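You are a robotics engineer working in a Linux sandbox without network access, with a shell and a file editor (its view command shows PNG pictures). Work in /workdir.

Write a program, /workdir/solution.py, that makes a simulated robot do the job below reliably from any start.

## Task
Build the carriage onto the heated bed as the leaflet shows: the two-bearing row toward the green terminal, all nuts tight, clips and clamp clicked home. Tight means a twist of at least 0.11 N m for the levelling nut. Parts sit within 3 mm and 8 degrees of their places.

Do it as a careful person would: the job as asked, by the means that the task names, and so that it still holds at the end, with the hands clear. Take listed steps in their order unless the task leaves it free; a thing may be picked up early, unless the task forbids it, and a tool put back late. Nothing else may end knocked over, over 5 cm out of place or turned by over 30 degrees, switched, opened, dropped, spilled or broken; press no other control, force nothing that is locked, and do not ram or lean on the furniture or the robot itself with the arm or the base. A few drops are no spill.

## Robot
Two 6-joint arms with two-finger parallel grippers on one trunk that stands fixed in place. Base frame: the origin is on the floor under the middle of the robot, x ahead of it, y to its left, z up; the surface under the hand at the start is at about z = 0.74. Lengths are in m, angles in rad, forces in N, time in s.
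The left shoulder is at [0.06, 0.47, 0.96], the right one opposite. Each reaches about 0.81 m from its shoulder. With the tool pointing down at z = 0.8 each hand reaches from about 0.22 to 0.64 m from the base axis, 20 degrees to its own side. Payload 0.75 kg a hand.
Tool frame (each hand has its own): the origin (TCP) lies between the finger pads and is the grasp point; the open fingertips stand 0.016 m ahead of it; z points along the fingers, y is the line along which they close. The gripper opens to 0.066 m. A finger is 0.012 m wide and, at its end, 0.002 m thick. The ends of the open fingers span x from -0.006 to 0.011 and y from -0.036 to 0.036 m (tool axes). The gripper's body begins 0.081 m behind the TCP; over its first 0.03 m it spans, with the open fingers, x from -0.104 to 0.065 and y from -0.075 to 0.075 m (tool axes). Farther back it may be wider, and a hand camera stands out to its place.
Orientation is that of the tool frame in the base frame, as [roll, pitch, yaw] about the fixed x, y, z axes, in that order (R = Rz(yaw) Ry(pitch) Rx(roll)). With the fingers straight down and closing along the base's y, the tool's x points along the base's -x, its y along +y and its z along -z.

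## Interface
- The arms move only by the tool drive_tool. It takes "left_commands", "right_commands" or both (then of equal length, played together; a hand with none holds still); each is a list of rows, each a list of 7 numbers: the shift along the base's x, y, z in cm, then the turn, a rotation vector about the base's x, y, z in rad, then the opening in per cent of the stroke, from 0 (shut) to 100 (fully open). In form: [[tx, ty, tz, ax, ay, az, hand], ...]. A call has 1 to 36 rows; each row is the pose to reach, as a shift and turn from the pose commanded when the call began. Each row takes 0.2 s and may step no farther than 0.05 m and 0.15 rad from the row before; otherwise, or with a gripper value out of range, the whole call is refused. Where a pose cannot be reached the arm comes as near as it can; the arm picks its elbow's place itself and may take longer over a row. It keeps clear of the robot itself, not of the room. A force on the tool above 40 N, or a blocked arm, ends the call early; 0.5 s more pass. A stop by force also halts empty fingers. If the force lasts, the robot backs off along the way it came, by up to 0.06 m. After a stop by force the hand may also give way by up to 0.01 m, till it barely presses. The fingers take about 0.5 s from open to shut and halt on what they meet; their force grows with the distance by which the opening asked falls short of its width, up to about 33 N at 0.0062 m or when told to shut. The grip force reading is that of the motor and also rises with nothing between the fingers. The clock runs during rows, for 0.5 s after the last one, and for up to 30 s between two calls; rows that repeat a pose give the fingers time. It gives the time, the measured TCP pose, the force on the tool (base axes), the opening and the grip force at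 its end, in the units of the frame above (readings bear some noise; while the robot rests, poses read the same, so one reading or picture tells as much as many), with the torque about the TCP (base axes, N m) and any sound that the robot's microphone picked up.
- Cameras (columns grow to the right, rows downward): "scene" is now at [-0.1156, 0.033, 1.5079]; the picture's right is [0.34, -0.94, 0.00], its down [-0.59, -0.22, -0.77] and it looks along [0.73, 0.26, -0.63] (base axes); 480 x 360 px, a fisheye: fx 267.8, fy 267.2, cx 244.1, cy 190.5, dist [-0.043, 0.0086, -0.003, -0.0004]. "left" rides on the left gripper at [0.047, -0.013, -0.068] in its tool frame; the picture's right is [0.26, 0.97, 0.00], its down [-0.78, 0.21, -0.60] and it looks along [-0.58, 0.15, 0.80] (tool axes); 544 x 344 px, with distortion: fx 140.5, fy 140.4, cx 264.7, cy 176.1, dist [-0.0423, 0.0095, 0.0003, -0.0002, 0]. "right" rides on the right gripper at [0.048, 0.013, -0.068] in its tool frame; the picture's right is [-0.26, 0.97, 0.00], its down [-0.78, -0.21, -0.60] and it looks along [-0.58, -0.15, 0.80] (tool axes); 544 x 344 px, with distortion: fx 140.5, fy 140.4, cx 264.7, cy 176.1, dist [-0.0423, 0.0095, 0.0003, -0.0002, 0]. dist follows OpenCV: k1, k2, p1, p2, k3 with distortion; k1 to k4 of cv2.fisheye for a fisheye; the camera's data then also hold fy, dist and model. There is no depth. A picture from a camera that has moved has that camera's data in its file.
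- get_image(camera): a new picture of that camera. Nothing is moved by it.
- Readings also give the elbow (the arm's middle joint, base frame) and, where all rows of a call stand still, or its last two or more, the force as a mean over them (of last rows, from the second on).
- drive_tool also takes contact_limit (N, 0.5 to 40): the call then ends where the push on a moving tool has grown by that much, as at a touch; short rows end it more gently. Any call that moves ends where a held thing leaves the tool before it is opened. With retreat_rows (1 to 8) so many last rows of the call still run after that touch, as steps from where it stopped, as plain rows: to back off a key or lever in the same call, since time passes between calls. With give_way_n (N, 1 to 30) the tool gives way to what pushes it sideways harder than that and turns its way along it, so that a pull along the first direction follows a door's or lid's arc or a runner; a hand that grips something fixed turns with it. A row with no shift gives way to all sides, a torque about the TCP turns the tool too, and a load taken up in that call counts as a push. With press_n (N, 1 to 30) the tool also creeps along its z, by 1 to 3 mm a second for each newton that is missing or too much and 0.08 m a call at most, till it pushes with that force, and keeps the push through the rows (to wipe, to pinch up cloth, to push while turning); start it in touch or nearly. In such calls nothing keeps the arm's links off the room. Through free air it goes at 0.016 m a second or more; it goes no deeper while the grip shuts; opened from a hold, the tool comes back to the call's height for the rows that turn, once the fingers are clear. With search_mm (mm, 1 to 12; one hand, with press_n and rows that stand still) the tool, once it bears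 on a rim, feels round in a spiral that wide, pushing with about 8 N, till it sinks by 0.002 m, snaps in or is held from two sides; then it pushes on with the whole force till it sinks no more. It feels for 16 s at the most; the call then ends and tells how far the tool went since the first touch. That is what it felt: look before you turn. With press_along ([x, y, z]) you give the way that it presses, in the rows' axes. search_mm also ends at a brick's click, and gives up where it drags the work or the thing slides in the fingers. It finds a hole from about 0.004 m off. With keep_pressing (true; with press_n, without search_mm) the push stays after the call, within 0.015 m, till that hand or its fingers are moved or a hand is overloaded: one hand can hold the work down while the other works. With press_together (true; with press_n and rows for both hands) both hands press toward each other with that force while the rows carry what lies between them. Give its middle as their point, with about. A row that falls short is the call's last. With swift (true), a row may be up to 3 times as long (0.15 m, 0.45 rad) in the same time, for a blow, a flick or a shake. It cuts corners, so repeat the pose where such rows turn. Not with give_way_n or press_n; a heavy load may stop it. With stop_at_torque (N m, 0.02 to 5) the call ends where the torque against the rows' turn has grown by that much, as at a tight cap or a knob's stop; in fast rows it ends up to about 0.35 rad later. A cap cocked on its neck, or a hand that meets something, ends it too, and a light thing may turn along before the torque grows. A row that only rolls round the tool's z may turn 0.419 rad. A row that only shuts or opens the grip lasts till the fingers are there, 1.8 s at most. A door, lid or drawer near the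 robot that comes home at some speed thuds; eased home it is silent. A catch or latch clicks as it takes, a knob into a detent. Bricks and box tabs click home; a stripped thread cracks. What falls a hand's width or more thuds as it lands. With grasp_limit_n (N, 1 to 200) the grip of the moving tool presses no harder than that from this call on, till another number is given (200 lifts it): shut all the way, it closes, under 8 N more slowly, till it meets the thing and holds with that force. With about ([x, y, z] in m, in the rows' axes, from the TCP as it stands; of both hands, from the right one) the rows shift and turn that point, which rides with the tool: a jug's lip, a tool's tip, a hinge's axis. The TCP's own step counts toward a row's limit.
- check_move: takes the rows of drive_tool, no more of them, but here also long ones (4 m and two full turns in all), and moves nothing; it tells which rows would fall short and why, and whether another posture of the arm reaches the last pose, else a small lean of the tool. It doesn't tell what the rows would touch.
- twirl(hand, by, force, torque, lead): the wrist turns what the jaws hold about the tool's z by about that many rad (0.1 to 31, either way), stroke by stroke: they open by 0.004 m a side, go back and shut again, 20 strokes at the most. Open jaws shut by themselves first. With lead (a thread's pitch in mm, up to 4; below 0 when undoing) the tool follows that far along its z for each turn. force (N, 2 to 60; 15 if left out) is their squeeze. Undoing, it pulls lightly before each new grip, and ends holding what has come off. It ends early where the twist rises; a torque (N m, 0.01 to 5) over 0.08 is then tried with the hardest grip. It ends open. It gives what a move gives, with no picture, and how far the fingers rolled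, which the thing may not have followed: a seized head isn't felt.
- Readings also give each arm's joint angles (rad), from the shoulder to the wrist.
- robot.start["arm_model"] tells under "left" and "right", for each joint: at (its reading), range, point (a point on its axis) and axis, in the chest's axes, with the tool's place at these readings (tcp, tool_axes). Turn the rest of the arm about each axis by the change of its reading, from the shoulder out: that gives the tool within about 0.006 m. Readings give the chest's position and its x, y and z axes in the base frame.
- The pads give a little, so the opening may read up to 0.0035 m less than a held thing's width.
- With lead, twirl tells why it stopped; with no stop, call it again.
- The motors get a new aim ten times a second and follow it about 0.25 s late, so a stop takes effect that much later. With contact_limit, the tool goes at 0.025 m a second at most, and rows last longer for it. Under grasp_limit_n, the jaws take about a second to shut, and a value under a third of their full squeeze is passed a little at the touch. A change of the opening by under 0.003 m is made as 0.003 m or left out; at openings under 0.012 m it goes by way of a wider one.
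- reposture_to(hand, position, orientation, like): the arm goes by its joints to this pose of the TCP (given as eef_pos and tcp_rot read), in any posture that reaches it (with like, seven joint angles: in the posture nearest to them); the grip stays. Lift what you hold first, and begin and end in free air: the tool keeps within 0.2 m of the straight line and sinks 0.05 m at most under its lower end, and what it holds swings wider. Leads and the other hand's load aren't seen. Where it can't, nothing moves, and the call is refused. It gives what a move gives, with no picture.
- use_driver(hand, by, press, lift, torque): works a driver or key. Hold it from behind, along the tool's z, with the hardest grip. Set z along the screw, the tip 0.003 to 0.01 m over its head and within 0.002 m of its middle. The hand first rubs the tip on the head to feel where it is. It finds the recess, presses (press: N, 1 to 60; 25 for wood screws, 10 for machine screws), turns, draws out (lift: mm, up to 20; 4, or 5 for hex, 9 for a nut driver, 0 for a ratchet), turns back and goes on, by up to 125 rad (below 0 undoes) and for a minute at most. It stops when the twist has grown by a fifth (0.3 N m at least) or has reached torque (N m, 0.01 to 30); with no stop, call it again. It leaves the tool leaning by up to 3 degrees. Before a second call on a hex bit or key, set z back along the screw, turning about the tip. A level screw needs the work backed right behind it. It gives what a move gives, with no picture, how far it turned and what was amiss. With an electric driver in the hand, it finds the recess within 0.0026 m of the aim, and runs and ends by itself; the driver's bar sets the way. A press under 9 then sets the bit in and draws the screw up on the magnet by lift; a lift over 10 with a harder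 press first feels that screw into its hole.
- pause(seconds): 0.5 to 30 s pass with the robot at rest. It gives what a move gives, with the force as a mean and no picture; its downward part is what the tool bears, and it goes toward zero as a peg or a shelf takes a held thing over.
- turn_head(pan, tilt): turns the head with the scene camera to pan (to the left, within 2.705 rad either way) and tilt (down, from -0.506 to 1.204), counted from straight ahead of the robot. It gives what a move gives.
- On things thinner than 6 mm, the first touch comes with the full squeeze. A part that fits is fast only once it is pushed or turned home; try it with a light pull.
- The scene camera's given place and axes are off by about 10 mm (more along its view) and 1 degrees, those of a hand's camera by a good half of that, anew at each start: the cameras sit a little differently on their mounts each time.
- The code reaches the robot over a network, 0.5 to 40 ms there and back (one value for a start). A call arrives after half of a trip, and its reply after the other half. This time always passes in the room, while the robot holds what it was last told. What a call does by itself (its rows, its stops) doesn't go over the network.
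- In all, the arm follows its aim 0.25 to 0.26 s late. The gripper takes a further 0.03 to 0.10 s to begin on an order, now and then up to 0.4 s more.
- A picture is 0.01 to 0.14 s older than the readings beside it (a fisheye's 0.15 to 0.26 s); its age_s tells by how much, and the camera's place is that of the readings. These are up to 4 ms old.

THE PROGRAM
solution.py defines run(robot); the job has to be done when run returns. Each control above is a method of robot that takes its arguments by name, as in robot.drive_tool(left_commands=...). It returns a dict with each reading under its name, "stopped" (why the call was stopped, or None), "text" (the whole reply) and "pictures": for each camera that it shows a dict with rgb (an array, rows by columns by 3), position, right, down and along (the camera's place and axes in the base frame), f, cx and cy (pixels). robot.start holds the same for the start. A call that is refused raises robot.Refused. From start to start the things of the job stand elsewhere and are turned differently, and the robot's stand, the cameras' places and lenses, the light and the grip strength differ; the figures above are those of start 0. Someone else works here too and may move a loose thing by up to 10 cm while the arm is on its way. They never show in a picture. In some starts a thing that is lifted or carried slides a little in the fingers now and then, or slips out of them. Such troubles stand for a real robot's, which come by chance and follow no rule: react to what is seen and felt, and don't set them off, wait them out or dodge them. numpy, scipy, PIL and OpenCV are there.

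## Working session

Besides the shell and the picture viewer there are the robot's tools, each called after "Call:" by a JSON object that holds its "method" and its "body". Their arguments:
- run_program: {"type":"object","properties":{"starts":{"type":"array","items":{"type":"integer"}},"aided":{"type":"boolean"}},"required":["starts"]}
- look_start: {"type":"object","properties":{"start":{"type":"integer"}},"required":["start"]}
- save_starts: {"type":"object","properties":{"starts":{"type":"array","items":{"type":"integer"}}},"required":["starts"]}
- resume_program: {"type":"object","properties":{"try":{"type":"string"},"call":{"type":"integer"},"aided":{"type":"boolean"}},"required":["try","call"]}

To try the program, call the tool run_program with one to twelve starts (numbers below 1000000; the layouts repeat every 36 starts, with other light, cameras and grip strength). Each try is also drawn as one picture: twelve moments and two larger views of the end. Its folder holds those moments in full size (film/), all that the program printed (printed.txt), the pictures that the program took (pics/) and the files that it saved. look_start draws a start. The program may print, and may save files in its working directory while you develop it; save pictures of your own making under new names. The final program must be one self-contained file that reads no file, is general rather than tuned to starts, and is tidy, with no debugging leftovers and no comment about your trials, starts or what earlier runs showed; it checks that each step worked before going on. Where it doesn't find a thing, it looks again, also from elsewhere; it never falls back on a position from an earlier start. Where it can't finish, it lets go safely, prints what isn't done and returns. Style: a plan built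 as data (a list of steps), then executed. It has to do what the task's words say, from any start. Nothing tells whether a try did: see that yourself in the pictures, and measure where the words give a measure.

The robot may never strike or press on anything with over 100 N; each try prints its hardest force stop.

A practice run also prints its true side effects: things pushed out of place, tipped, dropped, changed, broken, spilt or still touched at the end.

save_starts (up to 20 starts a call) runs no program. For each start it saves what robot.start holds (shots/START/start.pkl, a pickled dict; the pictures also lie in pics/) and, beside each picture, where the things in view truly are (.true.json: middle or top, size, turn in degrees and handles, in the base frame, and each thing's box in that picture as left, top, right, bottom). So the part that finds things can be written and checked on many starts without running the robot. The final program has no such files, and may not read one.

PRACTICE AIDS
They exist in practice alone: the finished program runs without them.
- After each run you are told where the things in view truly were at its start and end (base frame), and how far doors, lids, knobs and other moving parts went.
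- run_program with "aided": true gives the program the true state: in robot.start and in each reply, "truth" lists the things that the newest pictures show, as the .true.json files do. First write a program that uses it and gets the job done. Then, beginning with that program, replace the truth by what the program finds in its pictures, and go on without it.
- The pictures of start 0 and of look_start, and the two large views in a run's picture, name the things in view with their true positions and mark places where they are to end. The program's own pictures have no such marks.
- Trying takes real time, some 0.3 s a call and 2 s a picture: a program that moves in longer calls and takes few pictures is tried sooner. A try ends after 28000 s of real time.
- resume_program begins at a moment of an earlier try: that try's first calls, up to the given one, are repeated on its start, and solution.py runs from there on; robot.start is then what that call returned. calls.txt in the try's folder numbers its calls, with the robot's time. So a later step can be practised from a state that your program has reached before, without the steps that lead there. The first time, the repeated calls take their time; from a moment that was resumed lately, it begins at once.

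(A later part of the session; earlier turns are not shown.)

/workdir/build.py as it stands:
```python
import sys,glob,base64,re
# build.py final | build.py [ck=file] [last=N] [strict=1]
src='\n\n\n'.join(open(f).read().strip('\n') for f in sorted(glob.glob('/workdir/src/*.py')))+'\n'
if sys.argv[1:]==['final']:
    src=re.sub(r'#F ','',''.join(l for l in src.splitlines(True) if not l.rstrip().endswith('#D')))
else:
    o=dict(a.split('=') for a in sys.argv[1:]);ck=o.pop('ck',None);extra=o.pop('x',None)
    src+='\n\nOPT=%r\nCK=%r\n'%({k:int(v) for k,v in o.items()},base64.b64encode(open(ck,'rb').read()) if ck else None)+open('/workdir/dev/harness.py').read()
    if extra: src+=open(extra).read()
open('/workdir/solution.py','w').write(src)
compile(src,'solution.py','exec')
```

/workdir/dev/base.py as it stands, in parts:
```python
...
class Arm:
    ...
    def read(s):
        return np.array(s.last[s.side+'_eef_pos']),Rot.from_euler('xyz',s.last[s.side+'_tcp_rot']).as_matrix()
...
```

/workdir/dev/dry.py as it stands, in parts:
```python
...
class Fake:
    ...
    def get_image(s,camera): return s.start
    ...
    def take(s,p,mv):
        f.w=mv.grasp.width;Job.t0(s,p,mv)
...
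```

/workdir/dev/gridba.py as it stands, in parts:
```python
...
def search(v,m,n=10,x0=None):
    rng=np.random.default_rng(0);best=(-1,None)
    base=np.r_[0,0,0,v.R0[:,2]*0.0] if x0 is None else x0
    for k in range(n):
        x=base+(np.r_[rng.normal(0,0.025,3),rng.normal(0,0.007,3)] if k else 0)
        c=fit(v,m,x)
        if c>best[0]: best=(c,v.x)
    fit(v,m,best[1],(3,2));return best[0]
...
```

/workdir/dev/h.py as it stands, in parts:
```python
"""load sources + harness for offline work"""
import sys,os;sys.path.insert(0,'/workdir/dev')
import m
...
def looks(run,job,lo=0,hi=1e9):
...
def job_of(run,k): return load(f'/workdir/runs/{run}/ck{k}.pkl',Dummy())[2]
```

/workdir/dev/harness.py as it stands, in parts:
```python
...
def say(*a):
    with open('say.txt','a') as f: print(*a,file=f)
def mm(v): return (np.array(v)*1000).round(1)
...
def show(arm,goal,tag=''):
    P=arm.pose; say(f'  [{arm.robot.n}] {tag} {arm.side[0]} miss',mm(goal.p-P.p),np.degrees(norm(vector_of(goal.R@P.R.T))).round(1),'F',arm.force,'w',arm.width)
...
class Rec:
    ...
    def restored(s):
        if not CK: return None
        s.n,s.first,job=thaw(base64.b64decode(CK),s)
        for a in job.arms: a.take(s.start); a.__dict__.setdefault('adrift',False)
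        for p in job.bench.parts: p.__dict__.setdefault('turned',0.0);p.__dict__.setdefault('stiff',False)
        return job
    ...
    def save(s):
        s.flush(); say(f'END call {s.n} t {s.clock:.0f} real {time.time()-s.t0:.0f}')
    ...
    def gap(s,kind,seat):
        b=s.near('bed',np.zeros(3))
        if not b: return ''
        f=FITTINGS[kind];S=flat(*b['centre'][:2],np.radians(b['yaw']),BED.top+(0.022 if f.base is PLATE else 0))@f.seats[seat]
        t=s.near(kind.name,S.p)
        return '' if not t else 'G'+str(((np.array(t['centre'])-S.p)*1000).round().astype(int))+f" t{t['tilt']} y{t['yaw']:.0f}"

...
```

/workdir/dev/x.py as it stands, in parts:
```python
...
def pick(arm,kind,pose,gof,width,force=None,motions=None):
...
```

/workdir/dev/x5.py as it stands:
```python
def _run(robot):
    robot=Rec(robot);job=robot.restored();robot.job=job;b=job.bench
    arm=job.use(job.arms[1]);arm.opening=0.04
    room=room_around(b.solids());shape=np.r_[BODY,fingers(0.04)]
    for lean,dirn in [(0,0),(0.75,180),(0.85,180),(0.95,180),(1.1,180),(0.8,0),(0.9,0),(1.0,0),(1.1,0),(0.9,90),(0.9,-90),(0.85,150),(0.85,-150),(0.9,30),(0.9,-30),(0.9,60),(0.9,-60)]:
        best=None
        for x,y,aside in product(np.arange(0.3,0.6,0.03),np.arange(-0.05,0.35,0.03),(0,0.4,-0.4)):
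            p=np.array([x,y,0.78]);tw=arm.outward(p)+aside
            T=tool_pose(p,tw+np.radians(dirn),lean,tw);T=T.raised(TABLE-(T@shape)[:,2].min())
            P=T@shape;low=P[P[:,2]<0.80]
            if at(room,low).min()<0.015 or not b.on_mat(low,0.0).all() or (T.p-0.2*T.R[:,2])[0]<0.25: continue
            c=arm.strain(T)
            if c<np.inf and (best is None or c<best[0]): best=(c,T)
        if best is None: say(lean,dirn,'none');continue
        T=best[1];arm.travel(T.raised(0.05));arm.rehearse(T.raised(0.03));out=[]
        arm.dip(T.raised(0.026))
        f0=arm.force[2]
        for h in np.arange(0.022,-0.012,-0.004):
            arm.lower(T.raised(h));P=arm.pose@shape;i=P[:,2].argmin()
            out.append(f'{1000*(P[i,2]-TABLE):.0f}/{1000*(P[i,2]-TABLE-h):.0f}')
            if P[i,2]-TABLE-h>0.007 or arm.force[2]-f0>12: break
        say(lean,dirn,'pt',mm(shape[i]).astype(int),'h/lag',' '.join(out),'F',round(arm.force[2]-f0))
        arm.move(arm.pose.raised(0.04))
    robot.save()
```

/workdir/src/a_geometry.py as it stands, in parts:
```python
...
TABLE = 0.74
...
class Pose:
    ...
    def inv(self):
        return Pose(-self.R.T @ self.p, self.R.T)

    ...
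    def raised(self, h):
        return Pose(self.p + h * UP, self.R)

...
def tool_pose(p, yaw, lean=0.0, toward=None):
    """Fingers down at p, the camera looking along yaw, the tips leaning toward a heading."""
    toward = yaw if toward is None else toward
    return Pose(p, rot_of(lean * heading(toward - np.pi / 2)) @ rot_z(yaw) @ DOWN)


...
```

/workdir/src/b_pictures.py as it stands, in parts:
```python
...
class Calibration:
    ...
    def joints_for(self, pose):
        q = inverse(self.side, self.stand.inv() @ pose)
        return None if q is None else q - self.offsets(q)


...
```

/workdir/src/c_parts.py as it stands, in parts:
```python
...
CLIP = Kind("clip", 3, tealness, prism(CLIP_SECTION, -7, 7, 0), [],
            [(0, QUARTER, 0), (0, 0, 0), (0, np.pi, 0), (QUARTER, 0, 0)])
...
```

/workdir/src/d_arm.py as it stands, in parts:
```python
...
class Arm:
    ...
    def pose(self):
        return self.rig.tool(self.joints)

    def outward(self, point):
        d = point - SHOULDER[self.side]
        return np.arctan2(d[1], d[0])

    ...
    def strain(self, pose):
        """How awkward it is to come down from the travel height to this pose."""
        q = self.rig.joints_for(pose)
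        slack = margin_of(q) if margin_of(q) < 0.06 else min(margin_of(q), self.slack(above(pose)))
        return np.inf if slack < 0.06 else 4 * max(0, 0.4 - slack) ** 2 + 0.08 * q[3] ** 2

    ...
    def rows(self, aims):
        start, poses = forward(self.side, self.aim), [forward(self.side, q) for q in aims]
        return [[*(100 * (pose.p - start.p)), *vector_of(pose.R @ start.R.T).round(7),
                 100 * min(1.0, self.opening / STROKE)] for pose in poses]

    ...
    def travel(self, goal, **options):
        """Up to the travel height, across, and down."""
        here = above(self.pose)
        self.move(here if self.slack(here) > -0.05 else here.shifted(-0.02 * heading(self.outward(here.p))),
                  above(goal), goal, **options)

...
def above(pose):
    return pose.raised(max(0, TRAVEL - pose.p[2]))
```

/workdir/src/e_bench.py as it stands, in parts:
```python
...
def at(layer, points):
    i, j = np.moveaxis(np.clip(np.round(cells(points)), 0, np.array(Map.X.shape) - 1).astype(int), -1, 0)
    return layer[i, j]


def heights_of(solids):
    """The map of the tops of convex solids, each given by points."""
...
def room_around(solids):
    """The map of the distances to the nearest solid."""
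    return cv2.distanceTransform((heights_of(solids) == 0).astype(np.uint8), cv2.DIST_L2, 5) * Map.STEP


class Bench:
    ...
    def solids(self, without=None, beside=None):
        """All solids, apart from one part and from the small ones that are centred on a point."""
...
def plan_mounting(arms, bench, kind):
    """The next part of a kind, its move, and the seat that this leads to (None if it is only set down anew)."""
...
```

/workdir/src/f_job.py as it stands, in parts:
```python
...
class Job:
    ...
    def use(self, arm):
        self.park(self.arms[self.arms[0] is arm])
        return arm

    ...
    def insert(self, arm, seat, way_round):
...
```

Call:
{"method": "resume_program", "body": {"try": "039_start6", "call": 74, "aided": true}}

```text
start 6: the program ran to its end; ended at 111 s after 13 calls; force stops 0; side effects: none; picture: runs/041_start6/film.png
truly, at the start (base frame, m): heated bed middle [0.558, -0.16, 0.76], turned -101.0 degrees; carriage plate middle [0.566, 0.092, 0.762], turned -100.0 degrees; silicone spacer middle [0.364, 0.054, 0.749], turned 129.0 degrees; silicone spacer middle [0.407, 0.067, 0.749], turned 125.0 degrees; silicone spacer middle [0.416, -0.184, 0.749], turned -28.0 degrees; silicone spacer middle [0.334, -0.076, 0.749], turned 93.0 degrees; linear bearing middle [0.397, -0.319, 0.752], turned -178.0 degrees; linear bearing middle [0.437, -0.318, 0.752], turned -178.0 degrees; linear bearing middle [0.477, -0.316, 0.752], turned -178.0 degrees; levelling nut middle [0.369, 0.001, 0.748], turned -49.0 degrees; levelling nut middle [0.552, -0.324, 0.748], turned -169.0 degrees; levelling nut middle [0.701, -0.38, 0.748], turned 37.0 degrees; levelling nut middle [0.566, -0.39, 0.748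], turned 113.0 degrees; bearing clip middle [0.324, 0.118, 0.747], turned 70.0 degrees; bearing clip middle [0.409, -0.137, 0.747], turned 73.0 degrees; bearing clip middle [0.372, -0.233, 0.747], turned -30.0 degrees
truly, at the end (base frame, m): heated bed middle [0.558, -0.16, 0.76], turned -101.0 degrees; carriage plate middle [0.566, 0.092, 0.762], turned -100.0 degrees; silicone spacer middle [0.364, 0.054, 0.749], turned 129.0 degrees; silicone spacer middle [0.407, 0.067, 0.749], turned 125.0 degrees; silicone spacer middle [0.416, -0.184, 0.749], turned -28.0 degrees; silicone spacer middle [0.334, -0.076, 0.749], turned 93.0 degrees; linear bearing middle [0.397, -0.319, 0.752], turned -178.0 degrees; linear bearing middle [0.437, -0.318, 0.752], turned -178.0 degrees; linear bearing middle [0.477, -0.316, 0.752], turned -178.0 degrees; levelling nut middle [0.369, 0.001, 0.748], turned -49.0 degrees; levelling nut middle [0.552, -0.324, 0.748], turned -169.0 degrees; levelling nut middle [0.701, -0.38, 0.748], turned 37.0 degrees; levelling nut middle [0.566, -0.39, 0.748], turned 113.0 degrees; bearing clip middle [0.324, 0.118, 0.747], turned 70.0 degrees; bearing clip middle [0.409, -0.137, 0.747], turned 73.0 degrees; bearing clip middle [0.372, -0.233, 0.747], turned -30.0 degrees
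```

```bash
cd /workdir; cat runs/041_start6/say.txt | cut -c1-150
sed -i 's/if at(room,low).min()<0.015 or not b.on_mat(low,0.0).all() or/if at(room,low).min()<0.012 or (b.mat.inv()@low)[:,0].min()<0 or (b.mat.inv()@low)[:,0].max()>0.37 or (b.mat.inv()@low)[:,1].max()>0.66 or/; s/np.arange(-0.05,0.35,0.03),(0,0.4,-0.4)/np.arange(0.05,0.35,0.02),(0,0.4,-0.4,0.8,-0.8)/; s/low=P\[P\[:,2\]<0.80\]/low=P[P[:,2]<0.772]/' dev/x5.py
```

```text
0 0 pt [-3 22 16] h/lag 22/-0 17/-1 14/-0 9/-1 6/0 2/-0 0/2 0/6 0/10 F 18
0.75 180 none
0.85 180 none
0.95 180 none
1.1 180 none
0.8 0 none
0.9 0 none
1.0 0 none
1.1 0 none
0.9 90 none
0.9 -90 none
0.85 150 none
0.85 -150 none
0.9 30 none
0.9 -30 none
0.9 60 none
0.9 -60 none
END call 87 t 111 real 11
```

```bash
cd /workdir; python3 - <<'E'
s=open('dev/x5.py').read()
a=s.index("        best=None");b=s.index("        if best is None")
s=s[:a]+'''        best=None
        for arm,x,y,aside in product(job.arms,np.arange(0.36,0.62,0.03),np.arange(-0.4,0.25,0.03),(0,0.5,-0.5)):
            p=np.array([x,y,0.78]);tw=arm.outward(p)+aside
            T=tool_pose(p,tw+np.radians(dirn),lean,tw);T=T.raised(TABLE-(T@shape)[:,2].min())
            P=T@shape;low=P[P[:,2]<0.775];M=b.mat.inv()@low;H=at(hts,P)
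            if ((P[:,2]-H)[H>0].min(initial=1)<0.022) or M[:,0].min()<0 or M[:,0].max()>0.37 or M[:,1].max()>0.64 or M[:,1].min()<-0.04 or (T.p-0.2*T.R[:,2])[0]<0.24: continue
            c=arm.strain(T)
            if c<np.inf and (best is None or c<best[0]): best=(c,T,arm)
'''+s[b:]
s=s.replace("room=room_around(b.solids())","hts=cv2.dilate(heights_of(b.solids()),np.ones((9,9)))").replace("T=best[1];","T=best[1];arm=job.use(best[2]);arm.opening=0.04;").replace("[(0,0),","[")
open('dev/x5.py','w').write(s)
E
cat > /tmp/a.py <<'E'
import sys;sys.path.insert(0,'/workdir/dev')
from h import *
job=job_of('039_start6',1);b=job.bench
s=open('/workdir/dev/x5.py').read()
s=s[s.index('    hts'):s.index("        T=best[1]")]
import textwrap
exec(textwrap.dedent(s)+"    print(lean,dirn,best[2].side,mm(best[1].p))\n")
E
time python3 /tmp/a.py;python3 build.py ck=runs/039_start6/ck1.pkl x=dev/x5.py
```

```text
0.75 180 none
0.85 180 none
0.95 180 left [450.  -40.  782.9]
1.1 180 right [420.   80.  804.3]
0.8 0 left [450.  110.  757.6]
0.9 0 left [450. 110. 757.]
1.0 0 left [450.  110.  757.7]
1.1 0 left [450.  110.  767.1]
0.9 90 left [450.   80.  767.2]
0.9 -90 left [450.  110.  767.2]
0.85 150 left [480.  110.  773.3]
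0.85 -150 none
0.9 30 left [450.  110.  764.7]
0.9 -30 left [450.  110.  764.7]
0.9 60 left [450.   80.  768.4]
0.9 -60 none
real	0m2.184s
user	0m2.298s
sys	0m0.059s
```

```bash
cd /workdir; sed -i "s/job_of('039_start6',1)/job_of('039_start6',2)/" /tmp/a.py; sed -i 's/np.arange(0.36,0.62,0.03),np.arange(-0.4,0.25,0.03),(0,0.5,-0.5)/np.arange(0.36,0.7,0.02),np.arange(-0.4,0.25,0.02),(0,0.3,-0.3,0.6,-0.6)/' dev/x5.py; python3 /tmp/a.py;python3 build.py ck=runs/039_start6/ck2.pkl x=dev/x5.py
```

```text
0.75 180 right [ 600.  -100.   753.8]
0.85 180 right [600.  -80.  768.1]
0.95 180 right [580.  -40.  782.9]
1.1 180 right [ 660.  -140.   804.3]
0.8 0 right [580.  -60.  757.6]
0.9 0 right [580. -60. 757.]
1.0 0 right [560.  -40.  757.7]
1.1 0 right [560.  -40.  767.1]
0.9 90 right [ 620.  -100.   767.2]
0.9 -90 right [ 640.  -140.   767.2]
0.85 150 right [ 620.  -100.   773.3]
0.85 -150 right [600.  -80.  773.3]
0.9 30 right [600.  -80.  764.7]
0.9 -30 right [600.  -80.  764.7]
0.9 60 right [ 620.  -100.   768.4]
0.9 -60 right [ 640.  -140.   768.4]
```

Call:
{"method": "resume_program", "body": {"try": "039_start6", "call": 146, "aided": false}}

```text
start 6: the program ran to its end; ended at 486 s after 212 calls; force stops 0; side effects: none; picture: runs/042_start6/film.png
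truly, at the start (base frame, m): heated bed middle [0.558, -0.16, 0.76], turned -101.0 degrees; carriage plate middle [0.566, 0.092, 0.762], turned -100.0 degrees; silicone spacer middle [0.364, 0.054, 0.749], turned 129.0 degrees; silicone spacer middle [0.407, 0.067, 0.749], turned 125.0 degrees; silicone spacer middle [0.416, -0.184, 0.749], turned -28.0 degrees; silicone spacer middle [0.334, -0.076, 0.749], turned 93.0 degrees; linear bearing middle [0.397, -0.319, 0.752], turned -178.0 degrees; linear bearing middle [0.437, -0.318, 0.752], turned -178.0 degrees; linear bearing middle [0.477, -0.316, 0.752], turned -178.0 degrees; levelling nut middle [0.369, 0.001, 0.748], turned -49.0 degrees; levelling nut middle [0.552, -0.324, 0.748], turned -169.0 degrees; levelling nut middle [0.701, -0.38, 0.748], turned 37.0 degrees; levelling nut middle [0.566, -0.39, 0.748], turned 113.0 degrees; bearing clip middle [0.324, 0.118, 0.747], turned 70.0 degrees; bearing clip middle [0.409, -0.137, 0.747], turned 73.0 degrees; bearing clip middle [0.372, -0.233, 0.747], turned -30.0 degrees
truly, at the end (base frame, m): heated bed middle [0.379, -0.129, 0.76], turned -96.0 degrees; carriage plate middle [0.566, 0.092, 0.762], turned -100.0 degrees; silicone spacer middle [0.364, 0.054, 0.749], turned 129.0 degrees; silicone spacer middle [0.407, 0.067, 0.749], turned 125.0 degrees; silicone spacer middle [0.331, 0.029, 0.749], turned 17.0 degrees; silicone spacer middle [0.452, 0.108, 0.749], turned 115.0 degrees; linear bearing middle [0.397, -0.319, 0.752], turned -178.0 degrees; linear bearing middle [0.437, -0.318, 0.752], turned -178.0 degrees; linear bearing middle [0.477, -0.316, 0.752], turned -178.0 degrees; levelling nut middle [0.369, 0.001, 0.748], turned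 -49.0 degrees; levelling nut middle [0.552, -0.324, 0.748], turned -169.0 degrees; levelling nut middle [0.566, -0.39, 0.748], turned 113.0 degrees; bearing clip middle [0.324, 0.118, 0.747], turned 70.0 degrees; bearing clip middle [0.432, 0.008, 0.747], turned 60.0 degrees; belt clamp middle [0.322, -0.288, 0.746], turned 108.0 degrees; leaflet middle [0.827, -0.082, 0.873], turned -102.0 degrees
```

```bash
cd /workdir; cat runs/042_start6/say.txt | cut -c1-150
```

```text
0.75 180 pt [-120  -46  -94] h/lag 21/-1 18/-0 14/-0 9/-1 5/-1 2/-0 -0/2 -2/4 -3/7 F 8
0.85 180 pt [-120  -46  -94] h/lag 22/-0 18/-0 13/-1 8/-2 5/-1 0/-2 -4/-2 -7/-1 -11/-1 F 1
0.95 180 pt [-120   46  -94] h/lag 23/1 19/1 16/2 11/1 7/1 4/2 -1/1 -6/0 -9/1 F 1
1.1 180 pt [-120   46  -94] h/lag 23/1 19/1 15/1 11/1 7/1 2/0 -0/2 -5/1 -10/-0 F 0
   joint route right [0.3304 1.0012 1.0732 1.3726 0.6755 1.3872] [ 0.5323  0.9214  1.0601  0.8077  0.6941 -1.2405]
0.8 0 pt [ 9 22 16] h/lag 23/1 18/0 14/-0 10/-0 5/-1 2/0 0/2 -0/6 -0/10 F 7
0.9 0 pt [ 9 22 16] h/lag 23/1 19/1 14/0 11/1 7/1 4/2 0/2 0/6 -0/10 F 6
1.0 0 pt [ 66  25 -70] h/lag 22/0 18/-0 15/1 10/-0 6/-0 2/-0 -1/1 -3/3 -4/6 F 6
1.1 0 pt [ 66 -25 -70] h/lag 22/0 18/0 13/-1 10/-0 6/-0 1/-1 -2/-0 -7/-1 -7/3 F 2
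0.9 90 pt [ 9 22 16] h/lag 22/0 18/0 13/-1 10/0 6/-0 1/-1 -0/2 -0/6 -0/10 F 6
   joint route right [ 0.7606  0.9605  1.0453 -1.0871  0.6667 -0.0565] [0.3671 0.9294 1.0986 1.0106 0.6579 0.1391]
0.9 -90 pt [  9 -22  16] h/lag 25/3 20/2 16/2 11/1 8/2 3/1 0/2 0/6 0/10 F 6
   joint route right [0.3658 0.9342 1.0971 1.0377 0.6599 0.0964] [0.4427 0.9494 1.0305 0.882  0.6862 2.3645]
0.85 150 pt [-120   46  -94] h/lag 22/0 19/1 14/-0 10/0 6/-0 1/-1 -2/-0 -7/-1 -9/1 F 1
0.85 -150 pt [-120  -46  -94] h/lag 22/0 17/-1 13/-1 9/-1 5/-1 1/-1 -1/1 -6/-0 -10/-0 F 1
   joint route right [0.4817 0.9212 1.0896 0.9185 0.6654 1.2655] [ 0.4748  0.9257  1.1065  1.0157  0.6565 -1.9614]
0.9 30 pt [ 9 22 16] h/lag 23/1 18/-0 15/1 12/2 6/-0 2/-0 0/2 -0/6 0/10 F 8
0.9 -30 pt [  9 -22  16] h/lag 24/2 18/0 14/0 12/2 7/1 2/0 0/2 0/6 0/10 F 6
0.9 60 pt [ 9 22 16] h/lag 22/-0 18/0 14/0 10/0 6/-0 1/-1 0/2 0/6 0/10 F 7
   joint route right [ 0.4321  0.9537  1.056   1.009   0.6664 -2.4634] [ 0.3671  0.9294  1.0986  1.0106  0.6579 -0.3845]
0.9 -60 pt [  9 -22  16] h/lag 23/1 18/0 15/1 12/2 7/1 3/1 0/2 0/6 0/10 F 7
END call 358 t 486 real 241
```

```bash
cd /workdir; cat > dev/x6.py <<'E'

def _run(robot):
    robot=Rec(robot);job=robot.restored();robot.job=job;b=job.bench
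    part,move,seat=plan_mounting(job.arms,b,CLIP)
    way_round = b.seat(CLIP, seat).inv() @ move.place @ move.pick.inv() @ part.pose
    job.take(part,move);arm=move.arm
    def tool(height): return (b.seat(CLIP, seat) @ way_round).raised(height) @ arm.hold.inv()
    arm.travel(above(tool(0.04)),rest=1);arm.bias=np.zeros(6)
    for h in (0.05,0.04,0.035,0.03,0.025,0.02,0.015,0.01):
        arm.move(tool(h),step=0.006,rest=1);show(arm,tool(h),str(h));say(arm.joints,arm.joints_for(tool(h))-arm.joints,robot.gap(CLIP,seat))
        r=robot.check_move(**{arm.side+'_commands':arm.rows([arm.joints_for(tool(h-0.01))])});say(r['text'][:200])
        robot.get_image(camera='scene')
    robot.save()
E
python3 build.py ck=runs/039_start6/ck18.pkl x=dev/x6.py
```

```text
(no output)
```

Call:
{"method": "resume_program", "body": {"try": "039_start6", "call": 637, "aided": true}}

```text
start 6: the program ran to its end; ended at 1033 s after 34 calls; force stops 1, the hardest at 40 N; side effects: hb clip1 is still touched; picture: runs/043_start6/film.png
truly, at the start (base frame, m): heated bed middle [0.558, -0.16, 0.76], turned -101.0 degrees; carriage plate middle [0.566, 0.092, 0.762], turned -100.0 degrees; silicone spacer middle [0.364, 0.054, 0.749], turned 129.0 degrees; silicone spacer middle [0.407, 0.067, 0.749], turned 125.0 degrees; silicone spacer middle [0.416, -0.184, 0.749], turned -28.0 degrees; silicone spacer middle [0.334, -0.076, 0.749], turned 93.0 degrees; linear bearing middle [0.397, -0.319, 0.752], turned -178.0 degrees; linear bearing middle [0.437, -0.318, 0.752], turned -178.0 degrees; linear bearing middle [0.477, -0.316, 0.752], turned -178.0 degrees; levelling nut middle [0.369, 0.001, 0.748], turned -49.0 degrees; levelling nut middle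 [0.552, -0.324, 0.748], turned -169.0 degrees; levelling nut middle [0.701, -0.38, 0.748], turned 37.0 degrees; levelling nut middle [0.566, -0.39, 0.748], turned 113.0 degrees; bearing clip middle [0.324, 0.118, 0.747], turned 70.0 degrees; bearing clip middle [0.409, -0.137, 0.747], turned 73.0 degrees; bearing clip middle [0.372, -0.233, 0.747], turned -30.0 degrees
truly, at the end (base frame, m): heated bed middle [0.348, -0.133, 0.76], turned -118.0 degrees; carriage plate middle [0.348, -0.133, 0.769], turned -118.0 degrees; silicone spacer middle [0.439, -0.114, 0.751], turned 166.0 degrees; silicone spacer middle [0.407, 0.067, 0.749], turned 125.0 degrees; silicone spacer middle [0.32, -0.038, 0.753], turned -165.0 degrees; linear bearing middle [0.427, -0.135, 0.752], turned -152.0 degrees; linear bearing middle [0.342, -0.126, 0.773], turned -28.0 degrees; linear bearing middle [0.476, -0.316, 0.752], turned -178.0 degrees; levelling nut middle [0.443, -0.103, 0.779], turned 57.0 degrees; levelling nut middle [0.377, -0.227, 0.779], turned -174.0 degrees; levelling nut middle [0.253, -0.162, 0.778], turned -11.0 degrees; levelling nut middle [0.319, -0.038, 0.774], turned 130.0 degrees; bearing clip middle [0.324, 0.118, 0.747], turned 70.0 degrees; bearing clip middle [0.345, -0.127, 0.791], turned 82.0 degrees; bearing clip middle [0.347, -0.282, 0.747], turned 20.0 degrees; belt clamp middle [0.322, -0.288, 0.746], turned 108.0 degrees
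```

```bash
cd /workdir; cat runs/043_start6/say.txt | cut -c1-190; ls runs/043_start6/pics | tail -4
```

```text
[639] take clip left [429.3   7.9 747. ] 0.72 leans 0.72 -0.85
  [642] hover 0.98 [1.1 1.6 0. ] T[ 2 -2  0]t90
  [643] down l miss [-0.4 -0.3  0.4] 0.3 F [-10.3   6.9   3.5] w 0.0445
   joint route left [-0.662   0.9308  1.0042 -0.7395  1.2004  1.684 ] [-0.9951  0.9121  1.1095 -0.8199  0.7354 -1.7459]
  [648] 0.05 l miss [ 0.3  0.4 -0.3] 0.5 F [  7.4 -10.3  -5.1] w 0.0285
[-0.9699  0.8601  1.198  -0.9722  0.6433 -1.7428] [-0.0252  0.0455 -0.089   0.159   0.096  -0.0141] G[22 -6 50] t0 y82
every row is in reach
  [651] 0.04 l miss [-1.6  1.7 -3.4] 0.5 F [ 1.3 -1.7  3.8] w 0.0285
[-0.9698  0.8748  1.1996 -1.0032  0.6236 -1.711 ] [-0.0253  0.0487 -0.0897  0.1717  0.1052 -0.0158] G[24 -8 43] t1 y83
every row is in reach
  [654] 0.035 l miss [-0.6  1.1 -3.6] 0.6 F [ 1.8 -2.3  2.7] w 0.0285
[-0.9703  0.8805  1.2076 -1.023   0.6168 -1.6884] [-0.0248  0.0523 -0.0979  0.1824  0.1071 -0.0235] G[23 -7 38] t1 y83
every row is in reach
  [657] 0.03 l miss [-0.   0.1 -2.2] 0.3 F [-3.3  2.5  3. ] w 0.0285
[-0.9695  0.8912  1.208  -1.0289  0.6169 -1.6797] [-0.0256  0.051  -0.0986  0.1791  0.1022 -0.0173] G[22 -6 32] t1 y82
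every row is in reach
  [660] 0.025 l miss [ 0.8 -0.6 -1.7] 0.3 F [-6.2  9.8  2.6] w 0.0285
[-0.9699  0.9006  1.2066 -1.0289  0.6171 -1.676 ] [-0.0252  0.0512 -0.098   0.1699  0.0973 -0.0062] G[21 -5 26] t0 y82
every row is in reach
  [663] 0.02 l miss [ 0.3  1.3 -4.2] 0.7 F [-6.7  9.4  3.9] w 0.0285
[-0.9701  0.9111  1.1985 -1.0437  0.6149 -1.6547] [-0.025   0.0504 -0.091   0.1756  0.095  -0.0129] G[22 -7 23] t1 y82
every row is in reach
  [666] 0.015 l miss [-1.3  1.8 -5.7] 0.7 F [ 1.4 -2.1  2.1] w 0.0285
[-0.9697  0.919   1.1981 -1.0592  0.604  -1.64  ] [-0.0254  0.0524 -0.0921  0.1819  0.1016 -0.0132] G[23 -8 20] t1 y82
every row is in reach
  [669] 0.01 l miss [-1.1  1.8 -4.7] 0.7 F [-0.3  2.1  2.5] w 0.0285
[-0.9692  0.9327  1.1919 -1.0656  0.6051 -1.6286] [-0.0259  0.0488 -0.0877  0.1793  0.0962 -0.0103] G[23 -8 14] t1 y82
every row is in reach
END call 671 t 1033 real 62
727_scene.json
727_scene.png
730_scene.json
730_scene.png
```

```bash
cd /workdir; cat > /tmp/a.py <<'E'
import sys;sys.path.insert(0,'/workdir/dev')
from h import *
for r,ks in (('039_start6',(11,13,14,15,18)),('039_start13',(11,12,13,14))):
  for k in ks:
    try: b=job_of(r,k).bench
    except Exception: continue
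    print(r,k,np.linalg.svd(b.plate.pose.R)[1],np.linalg.svd(b.bed.R)[1])
E
python3 /tmp/a.py; dev/lg 039_start13 300 320; dev/lg 039_start13 500 516; dev/lg 039_start13 580 592
```

```text
039_start6 11 [1. 1. 1.] [1. 1. 1.]
039_start6 13 [1. 1. 1.] [1. 1. 1.]
039_start6 14 [1. 1. 1.] [1. 1. 1.]
039_start6 15 [1.     0.9567 0.9509] [1.     0.9567 0.9509]
039_start6 18 [1.     0.9567 0.9509] [1.     0.9567 0.9509]
 [302] tap [0. 0.] h 33.9 xy [1. -0.8] F 1.3 G[1 -1 36] t0 y-76
 [303] low h 18.7 F 21.3 G[1 -1 21] t8 y-70
 [305] tap [-0.9 0.8] h 33.8 xy [0.4 -0.9] F 2.9 G[3 -3 36] t9 y-70
 [306] low h 5.6 F 1.7 G[9 -8 9] t25 y-68
 [308] tap [-1.1 1.6] h 31.8 xy [-0. 1.3] F 1.4 G[8 -6 36] t26 y-69
 [309] low h 1.3 F 1.3 G[8 -7 5] t26 y-69
 [312] seated spacer 0.96 [-0.3 4.3 0.] G[8 -3 1] t0 y-69
TROUBLE [312] put on spacer 3: a spacer does not sit on its seat
 [501] tap [0. 0.] h 7.5 xy [0.2 0.6] F 4.2 G[1 1 8] t1 y63
 [502] tap [-0.5 -1.1] h 3.2 xy [-0.7 -1.] F -0.8 G[0 0 3] t1 y63
 [503] low h -0.6 F 3.0 G[0 0 0] t0 y63
 [506] seated nut 0.98 [-0.7 -1.1 0.] G[0 0 0] t0 y63
== 10 put on nut 4 call 506 t 819 real 1164
[506] take nut right [686.8 -141. 748.5] 1.22 leans 0.72 0.72
 [509] hover 0.99 [-0.9 0.2 0.] T[6 4 0]
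 [510] down r miss [-1.7 -0.5 -5.1] 0.8 F [-12.7 -5. 4.2] w 0.054
TROUBLE [510] put on nut 4: the fingers did not get down beside a nut
[584] take nut right [686.8 -141.2 748.5] 1.21 leans 0.72 0.72
 [587] hover 0.99 [-0.9 0.3 0.] T[6 4 0]
 [588] down r miss [-3.5 -1.6 -5.8] 0.9 F [-13. -5. 5.] w 0.054
TROUBLE [588] put on nut 4: the fingers did not get down beside a nut
```

```bash
cd /workdir; grep -h "^TROUBLE" runs/039_*/say.txt runs/033_*/say.txt | sed 's/\[[0-9]*\] //; s/[0-9]\+/N/g' | cut -c1-110 | sort | uniq -c | sort -rn; python3 - <<'E'
import re,glob,collections
c=collections.defaultdict(list)
for f in glob.glob('/workdir/runs/039_*/say.txt'):
    k=None;n=0
    for l in open(f):
        m=re.search(r'hold (\w+)',l)
        if m: k=m[1];n=0
        if ' tap ' in l: n+=1
        if ' seated ' in l and k: c[k].append(n);k=None
for k in c: print(k,c[k])
E
grep -h -B8 "TROUBLE.*plate" runs/039_start5/say.txt | cut -c1-150 | head -24
```

```text
     19 TROUBLE put on nut N: the bed is no longer where it was
     10 TROUBLE tighten nut N: a nut is no longer where it was
      5 TROUBLE draw the bed within reach: a clamp is no longer where it was
      4 TROUBLE put on nut N: a nut did not go onto its seat
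      3 TROUBLE put on the plate: stopped in row N (left hand): the held thing left the tool; the commanded pose is no
      2 TROUBLE tighten nut N: a nut did not come tight
      2 TROUBLE put on spacer N: the bed is no longer where it was
      2 TROUBLE put on spacer N: stopped in row N (right hand): the force on the tool passed its limit at N N (the rea
      2 TROUBLE put on nut N: the fingers did not get down beside a nut
      2 TROUBLE draw the bed within reach: the grip on a screw of the bed failed
      2 TROUBLE draw the bed within reach: a spacer is no longer where it was
      1 TROUBLE put on spacer N: a spacer does not sit on its seat
      1 TROUBLE put on spacer N: a spacer did not go onto its seat
      1 TROUBLE draw the bed within reach: the left arm was stopped in row N (left hand): the held thing left the tool
      1 TROUBLE draw the bed within reach: a clip is no longer where it was
      1 TROUBLE click home clip N: the fingers did not get down beside a clip
      1 TROUBLE click home clip N: stopped in row N (left hand): the force on the tool passed its limit at N N (the re
      1 TROUBLE click home clip N: a pose is out of reach
      1 TROUBLE click home clip N: a clip did not go onto its seat
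spacer [3, 1, 1, 1, 3, 1, 1, 1, 1, 1, 2, 1, 2, 2, 1, 1, 1, 1, 1, 1, 1, 1, 1, 1, 1, 1, 1, 2, 1, 2, 1, 1, 3, 3, 1, 1, 1, 2, 1, 5]
plate [1, 1, 1, 2, 1, 1, 2, 1, 3]
nut [3, 1, 2, 1, 2, 3, 1, 1, 3, 2, 1, 1, 1, 1, 2, 1, 2, 6, 2, 4, 2, 4, 1, 2, 3, 3, 1, 1]
bearing [5, 5, 14]
  [253] seated spacer 0.83 [-0.2 -0.2  0. ] G[0 0 1] t0 y-31
== 6 put on the plate call 253 t 416 real 546
   joint route left [-0.8361  0.7795  1.1316  0.1238  1.1207  2.2402] [-0.9027  0.7866  1.1182 -0.1857  1.0963 -2.4147]
  [256] base bed 0 [18. 18.] 0.89 [ 0.4 -0.   0. ] -0.06 T[-4 -4 17]
[256] take plate left [501.7 243.4 757.2] 0.4 leans -0.2 -0.2
  [259] hover 0.97 [-0.4 -0.   0. ] T[-3 -4  5]
  [260] down l miss [ 0.4 -0.1 -0.2] 0.1 F [ 2.1 -1.1  4. ] w 0.015
   ! 263 stopped in row 1 (left hand): the held thing left the tool; the commanded pose is now the measured one None True
TROUBLE [263] put on the plate: stopped in row 1 (left hand): the held thing left the tool; the commanded pose is now the measured one
--
stock clip 3 [(0.98, 371.1, 260.3, 'T[-4 -3  0]t90'), (0.98, 520.4, -188.9, 'T[-5 -4  0]t90'), (0.98, 330.2, 159.4, 'T[-4 -3  0]t90')]
stock clamp 1 [(0.99, 461.3, -208.1, 'T[-5 -4  0]t90')]
stock bearing 3 [(0.93, 312.4, -206.5, 'T[-5 -3  0]t90'), (0.91, 352.2, -199.4, 'T[-6 -4  0]t90'), (0.9, 391.4, -192.6, 'T[-5 -3  0]t90')]
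  [342] base bed 0 [14. 25.] 0.9 [-0.7  0.2  0. ] -0.08 T[-4 -4 17]
[342] take plate left [499.3 243.8 757.2] 0.4 leans -0.2 -0.2
  [345] hover 0.88 [-0.4  0.2  0. ] T[-3 -4  5]
  [346] down l miss [-0.8  0.3 -0.7] 0.4 F [ 1.  -1.2  1.9] w 0.0147
   ! 349 stopped in row 1 (left hand): the held thing left the tool; the commanded pose is now the measured one None True
TROUBLE [349] put on the plate: stopped in row 1 (left hand): the held thing left the tool; the commanded pose is now the measured one
```

```bash
cd /workdir; for s in 5 30 3 6; do echo "start $s: $(grep -h " hold " runs/039_start$s/say.txt | sed 's/.*hold //; s/ w .*//; s/  */ /g; s/\[ /[/; s/ \]/]/' | tr '\n' ';' | cut -c1-420)"; done; dev/lg 039_start5 424 445 120; grep -B3 "TROUBLE.*plate" runs/039_start30/say.txt | cut -c1-130; sed -n 258,264p runs/039_start5/calls.txt
```

```text
start 5: spacer 0.96 [0. -0.2 -0.9];spacer 0.93 [-0.1 0.2 -0.4];spacer 0.96 [-0.3 -0.1 -0.7];spacer 0.98 [0.2 -0.1 -0.6];plate 0.83 [-0.1 -0.4 -3.];nut 0.97 [0.2 0.1 0.2];nut 0.97 [0.2 0.6 0.4];nut 0.99 [-0.7 -0.7 0.2];
start 30: spacer 0.94 [1.1 -0.6 -1.];spacer 0.96 [-0.2 0. 0.];spacer 0.96 [-0.6 0.8 -0.2];spacer 0.97 [-0.1 0.4 -0.8];plate 0.88 [-0.6 -0.4 -0.1];nut 0.99 [-0.3 -0.9 0.6];nut 0.98 [-0.8 -0.3 0.9];nut 0.97 [0.8 0.8 0.3];
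start 3: spacer 0.96 [0.1 0.2 -0.4];spacer 0.98 [0.1 0.5 0.7];spacer 0.97 [-0.1 -0.2 -0.4];spacer 0.96 [-0.4 0.2 -0.5];spacer 0.97 [-0.1 0.1 -0.5];plate 0.96 [0.3 0.3 -0.7];nut 0.98 [1.6 0.6 -0.];nut 0.98 [-0.2 1.1 0.5];nut 0.98 [-0.6 -0.5 1.];
start 6: spacer 0.96 [-0.2 -1.1 0.2];spacer 0.96 [-0.8 -0.6 0.1];spacer 0.96 [-0.5 0.5 0.2];spacer 0.97 [-0.2 -0.2 -0.3];plate 0.77 [0.3 -0.6 0.4];nut 0.99 [-0.8 -0.4 0.1];nut 0.92 [-0.7 -0.4 0.9];nut 0.98 [-0. 1.2 -0.1];nut 0.97 [0.6 0.5 0.9];bearing 0.97 [0.1 -0.4 -0.];bearing 0.94 [-0.7 0.4 2.3];bearing 0.96 [-0.5 -0.8 -0.1];clip 0.99 [0.1 0.1 -0.4];clip 0.99 [0.2 0.5 -0.4];
 [428] base bed 0 [15. 25.] 0.92 [-0.4 -0. 0.] 0.03 T[-4 -4 17]
[428] take plate left [494.8 244.9 757.2] 0.4 leans -0.2 -0.2
 [431] hover 0.91 [-0.4 0.1 0.] T[-3 -4 5]
 [432] down l miss [0.7 0.3 0.3] 0.4 F [0.7 -1.4 2.1] w 0.0148
 [436] hold plate 0.83 [-0.1 -0.4 -3.] w 0.0044 T[-4 -3 6]t1
 [439] tap [0. 0.] h 12.8 xy [-0. 0.2] F 0.8 G[0 0 18] t1 y-91
 [440] low h 0.1 F 1.0 G[0 0 6] t0 y-91
 [443] seated plate 0.94 [-0.2 -0.3 -0.7] G[0 0 5] t0 y-91
== 7 put on nut 1 call 443 t 683 real 943
[445] take nut right [505.3 -266.2 748.5] 0.09 leans -0.2 -0.2
  [230] hover 0.83 [ 0.6 -0.2  0. ] T[-6  7  5]
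  [231] down l miss [-0.  -0.6 -0.1] 0.2 F [-0.2 -0.4  3.1] w 0.0154
   ! 233 stopped in row 5 (left hand): the held thing left the tool; the commanded pose is now the measured one None True
TROUBLE [233] put on the plate: stopped in row 5 (left hand): the held thing left the tool; the commanded pose is now the measured
258 431.0 s drive_tool
259 431.0 s get_image
260 433.0 s drive_tool
261 433.9 s drive_tool
262 435.4 s drive_tool
263 436.3 s drive_tool
264 437.1 s drive_tool
```

```bash
cd /workdir; cat > /tmp/a.py <<'E'
import sys;sys.path.insert(0,'/workdir/dev')
from h import *
job=job_of('039_start5',6);b=job.bench
L=looks('039_start5',job,255,445)
ks=[k for k in L if k in(259,) or k>425];print(ks)
ims=[cv2.resize(L[k].raw[60:300,130:420],None,fx=2,fy=2,interpolation=cv2.INTER_CUBIC) for k in (259,ks[-2])]
cv2.imwrite('/tmp/m.png',np.hstack(ims)[...,::-1])
E
python3 /tmp/a.py
```

```text
[259, 428, 431, 436, 443]
```

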